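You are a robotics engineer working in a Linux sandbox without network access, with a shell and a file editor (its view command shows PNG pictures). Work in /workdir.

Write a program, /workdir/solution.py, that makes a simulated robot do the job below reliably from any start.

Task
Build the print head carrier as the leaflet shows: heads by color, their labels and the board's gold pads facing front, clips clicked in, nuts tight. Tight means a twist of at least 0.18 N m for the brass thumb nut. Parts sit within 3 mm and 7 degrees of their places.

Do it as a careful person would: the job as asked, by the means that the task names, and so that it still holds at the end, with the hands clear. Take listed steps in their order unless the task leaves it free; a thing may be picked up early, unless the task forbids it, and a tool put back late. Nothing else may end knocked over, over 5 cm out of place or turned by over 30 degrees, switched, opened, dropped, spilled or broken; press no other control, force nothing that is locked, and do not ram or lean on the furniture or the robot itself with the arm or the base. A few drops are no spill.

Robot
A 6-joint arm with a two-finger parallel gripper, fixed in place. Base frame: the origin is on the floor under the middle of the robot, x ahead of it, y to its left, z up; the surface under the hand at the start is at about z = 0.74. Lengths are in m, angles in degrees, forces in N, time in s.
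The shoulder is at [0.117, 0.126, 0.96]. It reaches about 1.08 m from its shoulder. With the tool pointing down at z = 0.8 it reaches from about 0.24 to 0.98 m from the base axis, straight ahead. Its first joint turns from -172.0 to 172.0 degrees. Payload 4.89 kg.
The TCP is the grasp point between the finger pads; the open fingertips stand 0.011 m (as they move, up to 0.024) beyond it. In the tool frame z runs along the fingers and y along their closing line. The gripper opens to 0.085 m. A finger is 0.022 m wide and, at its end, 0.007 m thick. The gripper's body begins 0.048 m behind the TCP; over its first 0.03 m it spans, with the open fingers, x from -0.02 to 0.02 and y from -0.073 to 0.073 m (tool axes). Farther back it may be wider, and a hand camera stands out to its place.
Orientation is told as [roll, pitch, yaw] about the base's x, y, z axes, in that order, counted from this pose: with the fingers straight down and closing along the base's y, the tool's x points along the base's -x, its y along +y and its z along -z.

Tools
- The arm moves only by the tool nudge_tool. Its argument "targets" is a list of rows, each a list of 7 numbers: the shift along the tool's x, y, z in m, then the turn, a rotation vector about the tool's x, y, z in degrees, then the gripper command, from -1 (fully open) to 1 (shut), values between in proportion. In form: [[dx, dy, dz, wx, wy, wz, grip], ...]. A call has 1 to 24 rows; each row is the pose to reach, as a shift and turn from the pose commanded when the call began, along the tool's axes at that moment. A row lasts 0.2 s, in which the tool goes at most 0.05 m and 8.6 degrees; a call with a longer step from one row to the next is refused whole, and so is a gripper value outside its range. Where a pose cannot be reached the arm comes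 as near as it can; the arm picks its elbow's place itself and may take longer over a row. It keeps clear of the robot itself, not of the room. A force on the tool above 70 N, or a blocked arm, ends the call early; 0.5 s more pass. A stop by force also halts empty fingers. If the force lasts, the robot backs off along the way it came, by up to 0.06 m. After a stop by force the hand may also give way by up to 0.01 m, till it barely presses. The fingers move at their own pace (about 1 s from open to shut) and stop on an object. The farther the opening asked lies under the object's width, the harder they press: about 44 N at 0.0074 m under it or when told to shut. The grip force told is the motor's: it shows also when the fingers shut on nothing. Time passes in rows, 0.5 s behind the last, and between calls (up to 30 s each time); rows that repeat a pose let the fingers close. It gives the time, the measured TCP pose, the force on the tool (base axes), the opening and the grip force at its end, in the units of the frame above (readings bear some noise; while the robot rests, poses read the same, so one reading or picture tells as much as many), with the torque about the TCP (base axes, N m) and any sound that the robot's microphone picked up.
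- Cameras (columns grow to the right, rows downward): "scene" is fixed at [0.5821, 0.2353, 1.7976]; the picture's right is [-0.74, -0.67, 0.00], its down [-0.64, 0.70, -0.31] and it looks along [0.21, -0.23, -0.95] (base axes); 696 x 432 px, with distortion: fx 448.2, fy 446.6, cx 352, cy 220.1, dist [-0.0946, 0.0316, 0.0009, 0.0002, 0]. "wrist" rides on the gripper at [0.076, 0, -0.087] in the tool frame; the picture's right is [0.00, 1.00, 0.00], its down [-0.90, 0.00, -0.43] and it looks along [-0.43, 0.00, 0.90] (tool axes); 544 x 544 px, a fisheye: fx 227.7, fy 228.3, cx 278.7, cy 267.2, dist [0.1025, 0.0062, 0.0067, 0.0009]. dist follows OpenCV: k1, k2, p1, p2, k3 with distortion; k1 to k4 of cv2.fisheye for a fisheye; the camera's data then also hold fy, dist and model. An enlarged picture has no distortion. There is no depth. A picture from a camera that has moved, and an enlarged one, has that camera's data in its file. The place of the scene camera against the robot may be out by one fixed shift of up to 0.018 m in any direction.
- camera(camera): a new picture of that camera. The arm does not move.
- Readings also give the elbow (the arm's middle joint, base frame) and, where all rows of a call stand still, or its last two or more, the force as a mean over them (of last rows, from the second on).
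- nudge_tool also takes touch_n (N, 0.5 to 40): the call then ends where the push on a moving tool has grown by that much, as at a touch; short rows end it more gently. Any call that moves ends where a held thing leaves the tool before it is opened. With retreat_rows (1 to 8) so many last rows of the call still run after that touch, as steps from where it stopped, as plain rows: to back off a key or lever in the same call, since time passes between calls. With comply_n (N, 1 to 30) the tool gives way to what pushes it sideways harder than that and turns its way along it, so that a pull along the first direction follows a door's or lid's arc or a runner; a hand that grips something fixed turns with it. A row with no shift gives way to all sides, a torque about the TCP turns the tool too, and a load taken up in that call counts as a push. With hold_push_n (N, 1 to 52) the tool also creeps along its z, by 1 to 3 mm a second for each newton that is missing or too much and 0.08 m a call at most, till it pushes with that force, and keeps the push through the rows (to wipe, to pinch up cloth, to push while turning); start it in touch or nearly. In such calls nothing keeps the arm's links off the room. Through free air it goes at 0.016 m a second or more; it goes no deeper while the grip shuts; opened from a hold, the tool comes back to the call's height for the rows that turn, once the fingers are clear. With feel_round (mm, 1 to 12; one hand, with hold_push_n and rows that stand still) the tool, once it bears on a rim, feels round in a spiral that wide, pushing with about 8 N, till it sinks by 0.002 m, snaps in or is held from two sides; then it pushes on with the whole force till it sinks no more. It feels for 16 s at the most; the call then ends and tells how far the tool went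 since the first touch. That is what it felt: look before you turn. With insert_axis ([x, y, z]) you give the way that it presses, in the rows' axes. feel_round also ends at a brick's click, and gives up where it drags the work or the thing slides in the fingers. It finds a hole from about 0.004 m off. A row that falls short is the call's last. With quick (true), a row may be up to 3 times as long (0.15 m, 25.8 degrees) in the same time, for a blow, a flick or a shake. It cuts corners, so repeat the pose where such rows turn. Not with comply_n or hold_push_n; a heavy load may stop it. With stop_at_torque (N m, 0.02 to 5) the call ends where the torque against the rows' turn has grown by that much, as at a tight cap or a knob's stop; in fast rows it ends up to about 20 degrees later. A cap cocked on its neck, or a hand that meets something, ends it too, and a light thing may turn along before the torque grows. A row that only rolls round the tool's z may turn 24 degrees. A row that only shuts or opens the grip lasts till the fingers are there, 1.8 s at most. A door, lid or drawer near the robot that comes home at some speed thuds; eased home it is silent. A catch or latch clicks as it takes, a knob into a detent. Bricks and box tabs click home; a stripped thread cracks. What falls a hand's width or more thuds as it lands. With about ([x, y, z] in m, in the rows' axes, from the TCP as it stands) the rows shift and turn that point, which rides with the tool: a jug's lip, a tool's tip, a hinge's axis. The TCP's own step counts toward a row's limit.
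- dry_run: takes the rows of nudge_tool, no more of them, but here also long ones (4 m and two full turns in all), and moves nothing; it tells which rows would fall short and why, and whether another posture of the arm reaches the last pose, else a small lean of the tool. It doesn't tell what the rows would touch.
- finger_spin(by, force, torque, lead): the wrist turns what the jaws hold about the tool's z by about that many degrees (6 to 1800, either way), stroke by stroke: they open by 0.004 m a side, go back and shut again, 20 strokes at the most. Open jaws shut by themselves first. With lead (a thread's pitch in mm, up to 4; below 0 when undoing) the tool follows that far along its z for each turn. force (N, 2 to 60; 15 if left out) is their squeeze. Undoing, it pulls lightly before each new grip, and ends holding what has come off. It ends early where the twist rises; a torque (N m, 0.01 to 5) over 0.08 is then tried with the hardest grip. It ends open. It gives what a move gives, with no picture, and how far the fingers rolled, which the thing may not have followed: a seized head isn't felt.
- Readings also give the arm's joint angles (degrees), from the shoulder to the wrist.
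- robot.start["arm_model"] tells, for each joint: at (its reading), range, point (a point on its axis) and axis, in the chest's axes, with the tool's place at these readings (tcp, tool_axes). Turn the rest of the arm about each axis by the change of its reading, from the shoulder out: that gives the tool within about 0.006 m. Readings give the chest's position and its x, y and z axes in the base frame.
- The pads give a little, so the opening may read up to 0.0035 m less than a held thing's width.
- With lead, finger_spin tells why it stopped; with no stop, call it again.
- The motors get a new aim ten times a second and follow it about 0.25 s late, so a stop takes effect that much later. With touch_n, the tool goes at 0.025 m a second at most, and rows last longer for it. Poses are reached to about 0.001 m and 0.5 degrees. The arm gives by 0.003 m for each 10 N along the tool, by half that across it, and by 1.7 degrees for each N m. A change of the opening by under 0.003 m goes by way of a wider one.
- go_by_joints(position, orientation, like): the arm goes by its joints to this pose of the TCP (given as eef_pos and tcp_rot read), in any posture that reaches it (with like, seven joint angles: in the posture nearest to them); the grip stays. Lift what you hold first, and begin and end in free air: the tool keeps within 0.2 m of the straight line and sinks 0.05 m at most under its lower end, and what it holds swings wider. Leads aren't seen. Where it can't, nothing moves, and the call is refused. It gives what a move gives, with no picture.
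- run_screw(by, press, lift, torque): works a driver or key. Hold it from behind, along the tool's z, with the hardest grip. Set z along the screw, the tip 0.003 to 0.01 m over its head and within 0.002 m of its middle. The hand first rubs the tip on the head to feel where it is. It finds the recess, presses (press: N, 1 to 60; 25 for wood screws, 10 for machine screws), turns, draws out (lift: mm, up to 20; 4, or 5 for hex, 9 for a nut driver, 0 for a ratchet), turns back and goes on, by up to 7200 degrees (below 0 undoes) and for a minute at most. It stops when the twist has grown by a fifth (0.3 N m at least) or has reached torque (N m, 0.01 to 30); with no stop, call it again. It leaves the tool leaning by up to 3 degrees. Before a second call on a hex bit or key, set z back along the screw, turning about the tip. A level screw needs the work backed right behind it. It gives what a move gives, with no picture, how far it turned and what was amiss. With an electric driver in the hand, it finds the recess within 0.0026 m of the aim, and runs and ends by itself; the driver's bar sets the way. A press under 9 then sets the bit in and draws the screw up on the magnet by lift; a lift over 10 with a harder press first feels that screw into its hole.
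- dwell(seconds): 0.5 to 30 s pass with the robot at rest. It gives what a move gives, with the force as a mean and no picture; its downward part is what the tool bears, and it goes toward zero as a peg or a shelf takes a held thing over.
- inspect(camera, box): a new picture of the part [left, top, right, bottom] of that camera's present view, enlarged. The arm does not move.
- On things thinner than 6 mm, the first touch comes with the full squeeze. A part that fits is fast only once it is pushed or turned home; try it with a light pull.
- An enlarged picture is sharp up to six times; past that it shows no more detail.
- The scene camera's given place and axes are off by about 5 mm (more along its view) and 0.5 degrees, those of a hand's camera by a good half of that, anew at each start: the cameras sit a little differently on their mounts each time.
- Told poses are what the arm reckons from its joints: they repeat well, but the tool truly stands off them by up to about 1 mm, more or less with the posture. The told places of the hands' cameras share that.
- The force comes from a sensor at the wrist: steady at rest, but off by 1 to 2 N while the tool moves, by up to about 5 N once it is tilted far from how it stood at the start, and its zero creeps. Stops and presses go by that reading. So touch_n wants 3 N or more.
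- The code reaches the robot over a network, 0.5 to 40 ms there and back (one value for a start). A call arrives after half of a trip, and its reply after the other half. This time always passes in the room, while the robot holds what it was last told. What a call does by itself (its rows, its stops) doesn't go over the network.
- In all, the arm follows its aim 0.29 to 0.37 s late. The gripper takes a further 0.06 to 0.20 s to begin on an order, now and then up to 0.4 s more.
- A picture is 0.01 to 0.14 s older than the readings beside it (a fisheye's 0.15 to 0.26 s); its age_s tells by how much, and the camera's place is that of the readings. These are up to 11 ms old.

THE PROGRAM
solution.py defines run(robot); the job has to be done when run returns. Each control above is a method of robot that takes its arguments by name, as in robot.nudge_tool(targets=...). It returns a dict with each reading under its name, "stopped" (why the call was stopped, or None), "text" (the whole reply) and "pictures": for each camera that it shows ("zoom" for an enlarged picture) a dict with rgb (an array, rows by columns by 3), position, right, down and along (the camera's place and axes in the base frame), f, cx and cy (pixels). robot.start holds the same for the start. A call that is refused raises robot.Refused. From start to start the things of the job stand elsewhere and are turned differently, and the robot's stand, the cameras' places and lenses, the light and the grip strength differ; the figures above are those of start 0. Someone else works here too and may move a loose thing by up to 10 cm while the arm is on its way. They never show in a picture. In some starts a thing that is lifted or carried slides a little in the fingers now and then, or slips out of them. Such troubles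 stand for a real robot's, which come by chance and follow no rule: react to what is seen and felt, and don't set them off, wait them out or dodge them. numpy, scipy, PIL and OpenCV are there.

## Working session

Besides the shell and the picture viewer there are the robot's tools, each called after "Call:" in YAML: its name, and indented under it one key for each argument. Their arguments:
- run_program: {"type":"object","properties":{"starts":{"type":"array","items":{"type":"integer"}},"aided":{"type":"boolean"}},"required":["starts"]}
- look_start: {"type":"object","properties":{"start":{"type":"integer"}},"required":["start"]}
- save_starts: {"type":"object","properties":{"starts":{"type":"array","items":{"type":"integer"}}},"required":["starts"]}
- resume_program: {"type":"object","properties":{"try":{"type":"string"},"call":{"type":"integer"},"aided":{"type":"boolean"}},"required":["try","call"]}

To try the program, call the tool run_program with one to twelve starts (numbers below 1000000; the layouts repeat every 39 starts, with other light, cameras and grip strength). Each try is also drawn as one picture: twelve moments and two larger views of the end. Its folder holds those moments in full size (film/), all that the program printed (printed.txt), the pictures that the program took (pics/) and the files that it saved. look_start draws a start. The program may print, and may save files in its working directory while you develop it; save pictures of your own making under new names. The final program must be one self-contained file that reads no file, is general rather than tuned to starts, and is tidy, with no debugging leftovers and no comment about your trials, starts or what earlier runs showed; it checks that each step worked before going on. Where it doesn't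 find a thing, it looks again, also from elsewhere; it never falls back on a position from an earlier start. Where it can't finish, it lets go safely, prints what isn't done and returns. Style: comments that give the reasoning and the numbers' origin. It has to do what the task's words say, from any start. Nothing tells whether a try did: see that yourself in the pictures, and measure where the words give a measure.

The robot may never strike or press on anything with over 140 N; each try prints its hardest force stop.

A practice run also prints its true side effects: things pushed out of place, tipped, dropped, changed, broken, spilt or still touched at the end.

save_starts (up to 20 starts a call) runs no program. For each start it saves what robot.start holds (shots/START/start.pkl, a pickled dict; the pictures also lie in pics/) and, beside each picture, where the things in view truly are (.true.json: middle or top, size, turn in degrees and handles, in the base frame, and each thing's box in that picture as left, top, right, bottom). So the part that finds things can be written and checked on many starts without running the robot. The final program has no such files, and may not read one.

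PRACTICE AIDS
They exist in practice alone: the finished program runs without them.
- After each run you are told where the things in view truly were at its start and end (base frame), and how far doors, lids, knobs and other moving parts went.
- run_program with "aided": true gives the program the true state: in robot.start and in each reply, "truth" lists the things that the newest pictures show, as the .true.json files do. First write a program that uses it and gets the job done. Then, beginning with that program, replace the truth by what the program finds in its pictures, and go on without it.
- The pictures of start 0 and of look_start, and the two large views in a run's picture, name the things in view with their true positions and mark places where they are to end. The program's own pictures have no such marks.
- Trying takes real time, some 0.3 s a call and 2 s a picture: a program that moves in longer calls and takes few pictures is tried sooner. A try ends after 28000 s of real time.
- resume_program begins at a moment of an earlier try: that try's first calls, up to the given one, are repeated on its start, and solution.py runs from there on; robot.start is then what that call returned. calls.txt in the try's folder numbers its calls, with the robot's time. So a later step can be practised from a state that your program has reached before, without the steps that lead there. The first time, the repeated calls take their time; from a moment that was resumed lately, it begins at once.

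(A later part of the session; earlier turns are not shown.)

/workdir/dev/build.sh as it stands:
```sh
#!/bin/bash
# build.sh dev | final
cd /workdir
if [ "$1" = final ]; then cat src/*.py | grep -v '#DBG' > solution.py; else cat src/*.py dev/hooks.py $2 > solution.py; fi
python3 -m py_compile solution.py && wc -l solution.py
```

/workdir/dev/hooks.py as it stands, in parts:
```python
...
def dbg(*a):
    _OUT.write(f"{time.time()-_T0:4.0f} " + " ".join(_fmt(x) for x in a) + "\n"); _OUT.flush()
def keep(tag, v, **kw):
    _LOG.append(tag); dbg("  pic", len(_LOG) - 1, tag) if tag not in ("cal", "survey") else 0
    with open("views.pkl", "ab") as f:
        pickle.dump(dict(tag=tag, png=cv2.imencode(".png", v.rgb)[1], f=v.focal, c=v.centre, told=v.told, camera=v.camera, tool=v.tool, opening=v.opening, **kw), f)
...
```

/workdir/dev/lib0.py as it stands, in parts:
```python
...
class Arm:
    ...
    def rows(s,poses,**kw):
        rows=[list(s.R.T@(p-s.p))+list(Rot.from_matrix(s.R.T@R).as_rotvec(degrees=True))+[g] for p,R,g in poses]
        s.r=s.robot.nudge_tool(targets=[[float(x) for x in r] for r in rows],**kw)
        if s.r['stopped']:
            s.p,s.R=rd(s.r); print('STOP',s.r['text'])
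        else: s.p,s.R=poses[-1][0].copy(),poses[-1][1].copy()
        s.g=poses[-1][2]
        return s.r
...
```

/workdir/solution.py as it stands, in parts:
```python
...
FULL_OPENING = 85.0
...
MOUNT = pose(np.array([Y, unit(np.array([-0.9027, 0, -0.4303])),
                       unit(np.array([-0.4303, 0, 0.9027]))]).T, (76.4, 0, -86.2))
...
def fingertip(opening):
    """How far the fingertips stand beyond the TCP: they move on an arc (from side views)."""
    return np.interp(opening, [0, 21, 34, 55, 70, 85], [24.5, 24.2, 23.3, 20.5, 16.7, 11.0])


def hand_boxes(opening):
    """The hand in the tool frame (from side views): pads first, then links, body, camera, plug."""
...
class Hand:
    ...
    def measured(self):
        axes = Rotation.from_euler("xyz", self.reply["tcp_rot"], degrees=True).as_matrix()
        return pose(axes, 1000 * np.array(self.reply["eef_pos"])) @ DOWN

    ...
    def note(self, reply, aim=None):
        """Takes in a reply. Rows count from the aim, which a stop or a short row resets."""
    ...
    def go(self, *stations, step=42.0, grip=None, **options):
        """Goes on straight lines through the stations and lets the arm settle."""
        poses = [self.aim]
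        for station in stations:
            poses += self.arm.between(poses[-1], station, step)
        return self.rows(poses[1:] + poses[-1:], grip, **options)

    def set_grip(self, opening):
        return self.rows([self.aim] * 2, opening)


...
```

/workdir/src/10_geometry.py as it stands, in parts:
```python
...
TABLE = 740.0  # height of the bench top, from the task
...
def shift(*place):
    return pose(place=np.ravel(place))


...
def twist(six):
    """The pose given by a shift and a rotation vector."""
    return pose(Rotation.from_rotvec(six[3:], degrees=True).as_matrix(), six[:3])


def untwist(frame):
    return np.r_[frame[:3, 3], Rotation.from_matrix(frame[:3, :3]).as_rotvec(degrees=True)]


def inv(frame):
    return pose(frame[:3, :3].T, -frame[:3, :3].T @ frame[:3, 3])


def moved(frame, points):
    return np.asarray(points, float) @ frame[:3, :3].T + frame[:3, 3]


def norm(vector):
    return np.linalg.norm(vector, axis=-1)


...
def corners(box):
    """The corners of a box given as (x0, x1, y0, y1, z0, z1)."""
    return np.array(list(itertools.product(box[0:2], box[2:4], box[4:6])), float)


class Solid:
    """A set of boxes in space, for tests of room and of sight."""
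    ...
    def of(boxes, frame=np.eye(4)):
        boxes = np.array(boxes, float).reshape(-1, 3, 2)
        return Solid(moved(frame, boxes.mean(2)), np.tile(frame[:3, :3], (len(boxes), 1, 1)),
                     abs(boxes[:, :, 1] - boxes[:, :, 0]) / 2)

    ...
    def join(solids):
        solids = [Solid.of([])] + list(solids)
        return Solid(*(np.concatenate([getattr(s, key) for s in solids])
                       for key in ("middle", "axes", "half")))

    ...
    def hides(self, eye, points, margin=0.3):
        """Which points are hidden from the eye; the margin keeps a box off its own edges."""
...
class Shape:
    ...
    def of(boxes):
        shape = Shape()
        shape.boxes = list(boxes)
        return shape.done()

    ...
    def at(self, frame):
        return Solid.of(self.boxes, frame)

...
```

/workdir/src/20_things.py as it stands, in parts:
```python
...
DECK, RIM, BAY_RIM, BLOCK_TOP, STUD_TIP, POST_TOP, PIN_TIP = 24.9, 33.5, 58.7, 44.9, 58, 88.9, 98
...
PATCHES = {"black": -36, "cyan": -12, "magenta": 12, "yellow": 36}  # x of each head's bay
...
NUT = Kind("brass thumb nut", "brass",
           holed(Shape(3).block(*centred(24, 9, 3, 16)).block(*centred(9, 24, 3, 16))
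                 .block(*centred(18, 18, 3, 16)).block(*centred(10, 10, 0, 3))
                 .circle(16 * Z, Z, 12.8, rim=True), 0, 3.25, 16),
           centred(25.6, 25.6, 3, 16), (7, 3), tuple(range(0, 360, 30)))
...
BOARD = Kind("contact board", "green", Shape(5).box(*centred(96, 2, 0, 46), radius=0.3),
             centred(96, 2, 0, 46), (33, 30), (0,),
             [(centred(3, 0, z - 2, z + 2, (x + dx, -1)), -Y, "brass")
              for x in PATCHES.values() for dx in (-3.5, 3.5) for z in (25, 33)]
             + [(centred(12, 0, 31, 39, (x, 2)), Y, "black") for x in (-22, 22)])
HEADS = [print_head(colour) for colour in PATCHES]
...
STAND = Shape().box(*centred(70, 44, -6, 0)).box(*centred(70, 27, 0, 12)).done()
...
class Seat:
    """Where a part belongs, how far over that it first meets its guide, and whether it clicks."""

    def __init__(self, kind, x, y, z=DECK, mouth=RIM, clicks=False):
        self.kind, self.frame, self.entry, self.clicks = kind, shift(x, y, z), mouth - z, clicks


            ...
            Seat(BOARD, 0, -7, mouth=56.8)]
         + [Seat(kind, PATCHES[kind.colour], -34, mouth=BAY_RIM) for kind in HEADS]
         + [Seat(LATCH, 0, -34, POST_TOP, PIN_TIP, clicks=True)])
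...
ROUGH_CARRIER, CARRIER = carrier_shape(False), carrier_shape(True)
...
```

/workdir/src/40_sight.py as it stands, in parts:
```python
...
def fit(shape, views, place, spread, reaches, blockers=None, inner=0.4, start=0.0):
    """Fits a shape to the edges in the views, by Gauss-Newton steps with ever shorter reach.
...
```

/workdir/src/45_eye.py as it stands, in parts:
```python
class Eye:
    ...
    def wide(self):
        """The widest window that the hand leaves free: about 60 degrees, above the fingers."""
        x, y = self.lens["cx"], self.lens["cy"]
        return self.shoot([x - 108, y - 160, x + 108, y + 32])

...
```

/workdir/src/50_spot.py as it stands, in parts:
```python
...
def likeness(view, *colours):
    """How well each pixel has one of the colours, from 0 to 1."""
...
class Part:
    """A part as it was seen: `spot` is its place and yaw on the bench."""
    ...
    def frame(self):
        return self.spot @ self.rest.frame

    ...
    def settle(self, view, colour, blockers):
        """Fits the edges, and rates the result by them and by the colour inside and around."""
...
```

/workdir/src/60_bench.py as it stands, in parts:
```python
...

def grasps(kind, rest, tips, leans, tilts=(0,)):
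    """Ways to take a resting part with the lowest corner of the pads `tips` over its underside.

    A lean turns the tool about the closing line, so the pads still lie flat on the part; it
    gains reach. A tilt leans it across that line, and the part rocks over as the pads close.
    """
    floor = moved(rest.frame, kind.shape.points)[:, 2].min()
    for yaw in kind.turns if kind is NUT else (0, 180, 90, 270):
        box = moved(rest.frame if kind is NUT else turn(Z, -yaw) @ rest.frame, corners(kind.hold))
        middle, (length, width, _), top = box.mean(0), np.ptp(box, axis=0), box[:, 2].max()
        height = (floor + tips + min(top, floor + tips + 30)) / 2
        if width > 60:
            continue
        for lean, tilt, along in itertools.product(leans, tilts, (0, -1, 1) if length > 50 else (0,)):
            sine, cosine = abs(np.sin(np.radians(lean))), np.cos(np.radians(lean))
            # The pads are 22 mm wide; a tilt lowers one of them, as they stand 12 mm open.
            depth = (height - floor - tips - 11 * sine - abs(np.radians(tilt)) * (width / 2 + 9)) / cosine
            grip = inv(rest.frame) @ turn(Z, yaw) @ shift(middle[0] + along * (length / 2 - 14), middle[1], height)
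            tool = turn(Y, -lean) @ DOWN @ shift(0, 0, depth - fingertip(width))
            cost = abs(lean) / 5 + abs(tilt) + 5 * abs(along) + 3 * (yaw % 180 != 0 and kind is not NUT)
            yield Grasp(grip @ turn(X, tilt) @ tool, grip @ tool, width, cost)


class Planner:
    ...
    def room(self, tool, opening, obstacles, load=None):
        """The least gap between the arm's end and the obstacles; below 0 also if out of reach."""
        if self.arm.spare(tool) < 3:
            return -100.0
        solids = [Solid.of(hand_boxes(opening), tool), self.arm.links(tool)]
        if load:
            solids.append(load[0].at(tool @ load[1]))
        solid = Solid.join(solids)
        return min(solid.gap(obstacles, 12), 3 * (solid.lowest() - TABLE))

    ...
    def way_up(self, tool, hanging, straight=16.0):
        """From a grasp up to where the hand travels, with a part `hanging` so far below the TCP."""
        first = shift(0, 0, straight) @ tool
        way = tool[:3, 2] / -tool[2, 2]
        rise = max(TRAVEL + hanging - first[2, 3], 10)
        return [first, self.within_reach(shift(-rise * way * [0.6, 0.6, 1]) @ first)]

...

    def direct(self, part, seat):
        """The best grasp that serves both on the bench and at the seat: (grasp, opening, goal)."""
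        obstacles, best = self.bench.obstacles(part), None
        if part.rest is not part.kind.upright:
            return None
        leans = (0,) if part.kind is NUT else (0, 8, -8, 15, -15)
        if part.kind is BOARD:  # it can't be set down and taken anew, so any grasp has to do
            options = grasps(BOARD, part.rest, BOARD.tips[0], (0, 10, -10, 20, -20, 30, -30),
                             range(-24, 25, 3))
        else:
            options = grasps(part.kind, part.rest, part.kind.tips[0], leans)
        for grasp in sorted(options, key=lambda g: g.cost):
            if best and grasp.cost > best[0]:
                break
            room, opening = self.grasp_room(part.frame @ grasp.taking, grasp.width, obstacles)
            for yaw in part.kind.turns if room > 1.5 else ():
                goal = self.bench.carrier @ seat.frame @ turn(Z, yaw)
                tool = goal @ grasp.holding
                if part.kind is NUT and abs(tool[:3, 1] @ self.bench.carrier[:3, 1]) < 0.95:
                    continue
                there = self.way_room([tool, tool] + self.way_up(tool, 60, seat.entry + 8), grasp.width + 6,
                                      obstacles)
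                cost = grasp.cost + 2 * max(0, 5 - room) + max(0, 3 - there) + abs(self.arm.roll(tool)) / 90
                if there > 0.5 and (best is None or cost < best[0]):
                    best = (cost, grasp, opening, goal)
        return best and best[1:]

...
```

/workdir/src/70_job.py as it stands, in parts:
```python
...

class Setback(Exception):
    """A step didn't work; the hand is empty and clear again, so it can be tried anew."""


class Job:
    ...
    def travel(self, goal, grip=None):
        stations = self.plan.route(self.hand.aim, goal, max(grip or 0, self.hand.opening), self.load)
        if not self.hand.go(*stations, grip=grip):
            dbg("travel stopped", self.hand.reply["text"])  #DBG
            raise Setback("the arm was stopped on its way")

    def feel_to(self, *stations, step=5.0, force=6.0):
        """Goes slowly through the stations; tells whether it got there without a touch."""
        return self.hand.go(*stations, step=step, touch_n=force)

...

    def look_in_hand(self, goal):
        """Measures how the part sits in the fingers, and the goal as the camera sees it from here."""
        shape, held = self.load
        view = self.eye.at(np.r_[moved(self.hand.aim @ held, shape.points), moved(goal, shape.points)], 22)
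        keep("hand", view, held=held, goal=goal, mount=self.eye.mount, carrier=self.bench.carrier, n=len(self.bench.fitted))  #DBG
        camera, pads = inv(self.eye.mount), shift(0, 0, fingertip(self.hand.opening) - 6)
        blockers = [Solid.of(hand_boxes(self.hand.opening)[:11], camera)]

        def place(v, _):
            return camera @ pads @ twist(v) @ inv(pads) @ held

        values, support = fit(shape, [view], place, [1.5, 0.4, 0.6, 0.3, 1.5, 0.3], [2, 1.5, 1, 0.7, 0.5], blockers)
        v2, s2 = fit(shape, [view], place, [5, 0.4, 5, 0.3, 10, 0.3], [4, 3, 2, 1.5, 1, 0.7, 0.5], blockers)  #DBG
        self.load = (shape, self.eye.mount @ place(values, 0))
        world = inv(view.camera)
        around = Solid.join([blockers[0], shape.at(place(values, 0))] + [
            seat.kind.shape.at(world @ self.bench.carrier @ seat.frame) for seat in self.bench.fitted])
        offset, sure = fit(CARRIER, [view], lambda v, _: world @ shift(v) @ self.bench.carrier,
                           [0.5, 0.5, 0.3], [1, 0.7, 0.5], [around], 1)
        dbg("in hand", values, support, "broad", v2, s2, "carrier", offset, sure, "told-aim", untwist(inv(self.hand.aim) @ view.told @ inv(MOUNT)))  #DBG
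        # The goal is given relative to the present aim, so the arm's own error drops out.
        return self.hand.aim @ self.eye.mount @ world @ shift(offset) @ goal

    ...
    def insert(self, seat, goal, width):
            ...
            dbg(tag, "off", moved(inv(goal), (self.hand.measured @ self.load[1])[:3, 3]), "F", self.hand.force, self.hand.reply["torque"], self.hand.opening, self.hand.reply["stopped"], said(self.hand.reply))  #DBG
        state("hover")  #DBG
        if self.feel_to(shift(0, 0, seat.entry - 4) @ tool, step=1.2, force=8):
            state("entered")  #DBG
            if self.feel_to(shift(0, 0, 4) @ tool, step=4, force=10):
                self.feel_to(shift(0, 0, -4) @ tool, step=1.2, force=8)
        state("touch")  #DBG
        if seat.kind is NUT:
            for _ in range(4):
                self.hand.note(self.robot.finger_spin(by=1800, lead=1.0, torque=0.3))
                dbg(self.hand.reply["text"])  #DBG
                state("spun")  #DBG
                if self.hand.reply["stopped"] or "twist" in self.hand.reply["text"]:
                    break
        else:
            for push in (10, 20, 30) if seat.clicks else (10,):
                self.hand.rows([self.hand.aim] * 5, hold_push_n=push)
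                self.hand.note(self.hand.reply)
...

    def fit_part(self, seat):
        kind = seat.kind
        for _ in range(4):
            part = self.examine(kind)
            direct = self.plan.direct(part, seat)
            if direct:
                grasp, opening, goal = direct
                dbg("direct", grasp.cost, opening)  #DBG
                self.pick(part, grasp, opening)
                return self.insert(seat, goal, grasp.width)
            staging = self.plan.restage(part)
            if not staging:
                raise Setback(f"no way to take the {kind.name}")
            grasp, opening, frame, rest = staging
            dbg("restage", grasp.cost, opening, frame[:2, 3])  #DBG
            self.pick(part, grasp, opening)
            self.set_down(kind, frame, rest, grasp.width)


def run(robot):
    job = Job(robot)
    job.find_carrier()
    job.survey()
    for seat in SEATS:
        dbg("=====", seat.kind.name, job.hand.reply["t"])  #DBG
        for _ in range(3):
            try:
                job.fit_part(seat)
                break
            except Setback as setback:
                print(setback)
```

```bash
cd /workdir && python3 - <<'EOF'
def sub(f,a,b,n=1):
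    s=open(f).read(); assert a in s,(f,a); open(f,'w').write(s.replace(a,b,n))
sub('src/20_things.py','''    def __init__(self, kind, x, y, z=DECK, mouth=RIM, clicks=False):
        self.kind, self.frame, self.entry, self.clicks = kind, shift(x, y, z), mouth - z, clicks
''','''    def __init__(self, kind, x, y, z=DECK, mouth=RIM, clicks=False, bias=0.0):
        self.kind, self.frame, self.entry, self.clicks = kind, shift(x, y, z), mouth - z, clicks
        self.bias = bias
''')
sub('src/20_things.py','''[Seat(kind, PATCHES[kind.colour], -34, mouth=BAY_RIM) for kind in HEADS]''','''[Seat(kind, PATCHES[kind.colour], -34, mouth=BAY_RIM, clicks=True, bias=-0.7) for kind in HEADS]''')
sub('src/60_bench.py','''            solids.append(load[0].at(tool @ load[1]))''','''            solids.append(load.shape.at(tool @ load.held))''')
sub('src/60_bench.py','''def grasps(kind''','''class Load:
    """A part in the fingers, with its pose in the tool frame."""

    def __init__(self, kind, held, width):
        self.kind, self.shape, self.held, self.width = kind, kind.shape, held, width

    @property
    def points(self):
        return moved(self.held, self.shape.points)

    @property
    def hanging(self):
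        return max(30, self.points[:, 2].max())


def grasps(kind''')
sub('src/60_bench.py','''    def direct(self''','''    def backdrop(self, tool, load):
        """A pose near this one in which the camera sees the held part against the bare bench."""
        obstacles, best = self.bench.obstacles(), None
        eye = moved(tool, MOUNT[:3, 3])
        grown = corners(np.c_[load.shape.low - 4, load.shape.high + 4].ravel())
        rays = moved(tool @ load.held, (grown[:, None] + grown[None]).reshape(-1, 3) / 2) - eye
        behind = eye + rays * (TABLE - eye[2]) / rays[:, 2:]
        for x, y in itertools.product(range(-160, 161, 40), range(-280, 1, 40)):
            way = self.bench.carrier[:3, :2] @ [x, y]
            cost = norm(way) + 1500 * obstacles.hides(eye + way, behind + way).mean()
            if ((best is None or cost < best[0])
                    and self.room(shift(way) @ tool, load.width, obstacles, load) > 8):
                best = (cost, shift(way) @ tool)
        return best[1] if best else tool

    def direct(self''')
s=open('src/70_job.py').read()
a=s.index('    def look_in_hand'); b=s.index('    def fit_part')
s=s[:a]+'''    def look_in_hand(self, tag=""):
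        """Measures how the part sits in the fingers."""
        load = self.load
        view = self.eye.at(moved(self.hand.aim, load.points), 22)
        keep(tag, view, held=load.held, mount=self.eye.mount, kind=load.kind.name)  #DBG
        camera, pads = inv(self.eye.mount), shift(0, 0, fingertip(self.hand.opening) - 6)
        blockers = [Solid.of(hand_boxes(self.hand.opening)[:2 if load.kind is BOARD else 11], camera)]
        held = load.held

        def place(v, _):
            return camera @ pads @ twist(v) @ inv(pads) @ held

        spread = [1.5, 0.4, 0.3, 0.3, 0.3, 0.5]
        values, support = fit(load.shape, [view], place, spread, [2, 1.5, 1, 0.7, 0.5], blockers)
        v2, s2 = fit(load.shape, [view], place, [5, 0.4, 5, 0.3, 10, 0.3], [4, 3, 2, 1.5, 1, 0.7, 0.5], blockers)  #DBG
        dbg("in hand", tag, values, support, "broad", v2, s2)  #DBG
        return self.eye.mount @ place(values, 0), support

    def sight_seat(self, goal):
        """The goal as the camera sees it from here, so that the arm's own error drops out."""
        view = self.eye.at(moved(goal, self.load.shape.points), 35)
        keep("seat", view, held=self.load.held, goal=goal, mount=self.eye.mount, carrier=self.bench.carrier, n=len(self.bench.fitted), kind=self.load.kind.name)  #DBG
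        world = inv(view.camera)
        around = Solid.join([view.hand, self.load.shape.at(inv(self.eye.mount) @ self.load.held)] + [
            seat.kind.shape.at(world @ self.bench.carrier @ seat.frame) for seat in self.bench.fitted])
        offset, support = fit(CARRIER, [view], lambda v, _: world @ shift(v) @ self.bench.carrier,
                              [0.4, 0.4, 0.3], [1, 0.7, 0.5], [around], 1)
        dbg("seat", offset, support, "told-aim", untwist(inv(self.hand.aim) @ view.told @ inv(MOUNT)))  #DBG
        return shift(offset) @ goal

    # ----- Handling

    def still_held(self):
        if self.load and self.hand.reply["stopped"]:
            self.hand.rows([self.hand.aim] * 3)
        if self.load and self.hand.opening < max(1.0, self.load.width - 6):
            dbg("LOST", self.load.kind.name, self.hand.measured[:3, 3], self.hand.heard)  #DBG
            name, self.load = self.load.kind.name, None
            self.hand.go(self.plan.way_up(self.hand.aim, 30)[1], grip=FULL_OPENING)
            keep("lost", self.eye.wide())  #DBG
            raise Setback(f"the {name} slipped out of the fingers")

    def pick(self, part, grasp, opening):
        tool = part.frame @ grasp.taking
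        load = Load(part.kind, inv(grasp.holding), grasp.width)
        low, high = self.plan.way_up(tool, load.hanging)
        self.travel(high, opening)
        view = self.eye.at(moved(part.frame, part.rest.shape.points), 25)
        keep("check", view, frame=part.frame, kind=part.kind.name)  #DBG
        again = Part(part.kind, part.rest, part.spot)
        again.settle(view, likeness(view, *part.rest.colours), view.hand)
        dbg("check", again.merit, untwist(inv(part.spot) @ again.spot))  #DBG
        if not self.feel_to(low, tool):
            dbg("touch on way to grasp", self.hand.reply["stopped"], self.hand.measured[:3, 3] - tool[:3, 3])  #DBG
            self.hand.go(high)
            raise Setback(f"something was in the way of the {part.kind.name}")
        self.hand.set_grip(0)
        dbg("gripped", grasp.width, self.hand.opening, self.hand.reply["grasp_force"], untwist(inv(tool) @ self.hand.measured))  #DBG
        if not -4.5 < self.hand.opening - grasp.width < 2.5 or self.hand.opening < 0.3:
            self.hand.set_grip(opening)
            self.hand.go(low, high)
            raise Setback(f"the fingers missed the {part.kind.name}")
        self.bench.parts.remove(part)
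        if part.kind is BOARD:
            self.bench.fixtures.append((STAND, part.frame))
        self.load = load
        load.held = inv(self.hand.measured) @ tool @ load.held
        load.held[1, 3] = inv(grasp.holding)[1, 3]
        load.held[:3, :3] = inv(grasp.holding)[:3, :3]
        self.look_in_hand("A")
        self.hand.go(low, step=8)
        self.still_held()
        self.hand.go(high)
        self.still_held()

    def let_go(self, width, straight):
        self.load = None
        self.hand.set_grip(width + 6)
        low, high = self.plan.way_up(self.hand.aim, 30, straight)
        self.hand.go(low, step=15)
        self.hand.go(high)

    def set_down(self, frame, rest):
        load = self.load
        tool = frame @ inv(load.held)
        low, high = self.plan.way_up(tool, load.hanging)
        self.travel(high)
        if self.feel_to(low, shift(0, 0, 4) @ tool):
            self.feel_to(shift(0, 0, -3) @ tool, step=1.0, force=4)
        dbg("set down", untwist(inv(tool) @ self.hand.measured), self.hand.force, self.hand.reply["stopped"])  #DBG
        self.let_go(load.width + 4, 16)
        self.bench.parts.append(Part(load.kind, rest, frame @ inv(rest.frame)))

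    def insert(self, seat, goal):
        load = self.load
        low, high = self.plan.way_up(goal @ inv(load.held), load.hanging, seat.entry + 4)
        self.travel(self.plan.backdrop(high, load))
        held, support = self.look_in_hand("B")
        if support > 0.6:
            load.held = held
        low, high = self.plan.way_up(goal @ inv(load.held), load.hanging, seat.entry + 4)
        self.travel(high)
        self.feel_to(low)
        self.still_held()
        goal = self.sight_seat(goal)
        tool, height = goal @ inv(load.held), seat.entry + 1.5
        self.hand.heard = ""

        def over():
            return (self.hand.measured @ load.held)[2, 3] - goal[2, 3]

        def state(tag):  #DBG
            dbg(tag, "off", moved(inv(self.bench.carrier), (self.hand.measured @ load.held)[:3, 3]) - moved(inv(self.bench.carrier), goal[:3, 3]), "F", self.hand.force, self.hand.reply["torque"], self.hand.opening, self.hand.reply["stopped"], self.hand.heard)  #DBG
        for x, y in SEARCH:
            aside = shift(self.bench.carrier[:3, :2] @ [x, y + seat.bias]) @ tool
            self.hand.go(shift(0, 0, max(0, height + 2.5 - over())) @ self.hand.aim, shift(0, 0, height + 2.5) @ aside)
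            self.feel_to(shift(0, 0, max(height - 7, 3)) @ aside, shift(0, 0, 3) @ aside, shift(0, 0, -4) @ aside, step=1.3, force=8)
            height = over()
            state(f"down {x} {y}")  #DBG
            self.still_held()
            if height < (6.6 if seat.kind is NUT else 3.5) or "snap" in self.hand.heard:
                break
        if seat.kind is NUT:
            for _ in range(4):
                self.hand.note(self.robot.finger_spin(by=1800, lead=1.0, torque=0.3))
                state(f"spun {self.hand.reply.get('fingers rolled')}")  #DBG
                if self.hand.reply["stopped"]:
                    break
        else:
            self.feel_to(shift(0, 0, -7) @ aside, step=1.3, force=18)
            state("pushed")  #DBG
        self.let_go(load.width, 16)
        self.bench.fitted.append(seat)
        keep("done", self.eye.at(moved(goal, load.shape.points), 25), goal=goal, n=len(self.bench.fitted), carrier=self.bench.carrier, kind=load.kind.name)  #DBG

'''+s[b:]
s=s.replace("return self.insert(seat, goal, grasp.width)","return self.insert(seat, goal)").replace("self.set_down(kind, frame, rest, grasp.width)","self.set_down(frame, rest)")
s=s.replace('''        if not self.hand.go(*stations, grip=grip):
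            dbg("travel stopped", self.hand.reply["text"])  #DBG
''','''        arrived = self.hand.go(*stations, grip=grip)
        dbg("travel stopped", self.hand.reply["stopped"], self.hand.measured[:3, 3]) if not arrived else 0  #DBG
        self.still_held()
        if not arrived:
''')
s=s.replace('''class Setback''','''SEARCH = [(0, 0), (0, -1.3), (0, 1.3), (1.5, 0), (-1.5, 0), (1.5, -1.5), (-1.5, 1.5), (1.5, 1.5), (-1.5, -1.5),
          (0, -2.8), (0, 2.8), (3, 0), (-3, 0)]


class Setback''')
s=s.replace('''        for _ in range(3):
            try:''','''        for _ in range(4):
            try:''')
open('src/70_job.py','w').write(s)
EOF
dev/build.sh dev
```

```text
1498 solution.py
```

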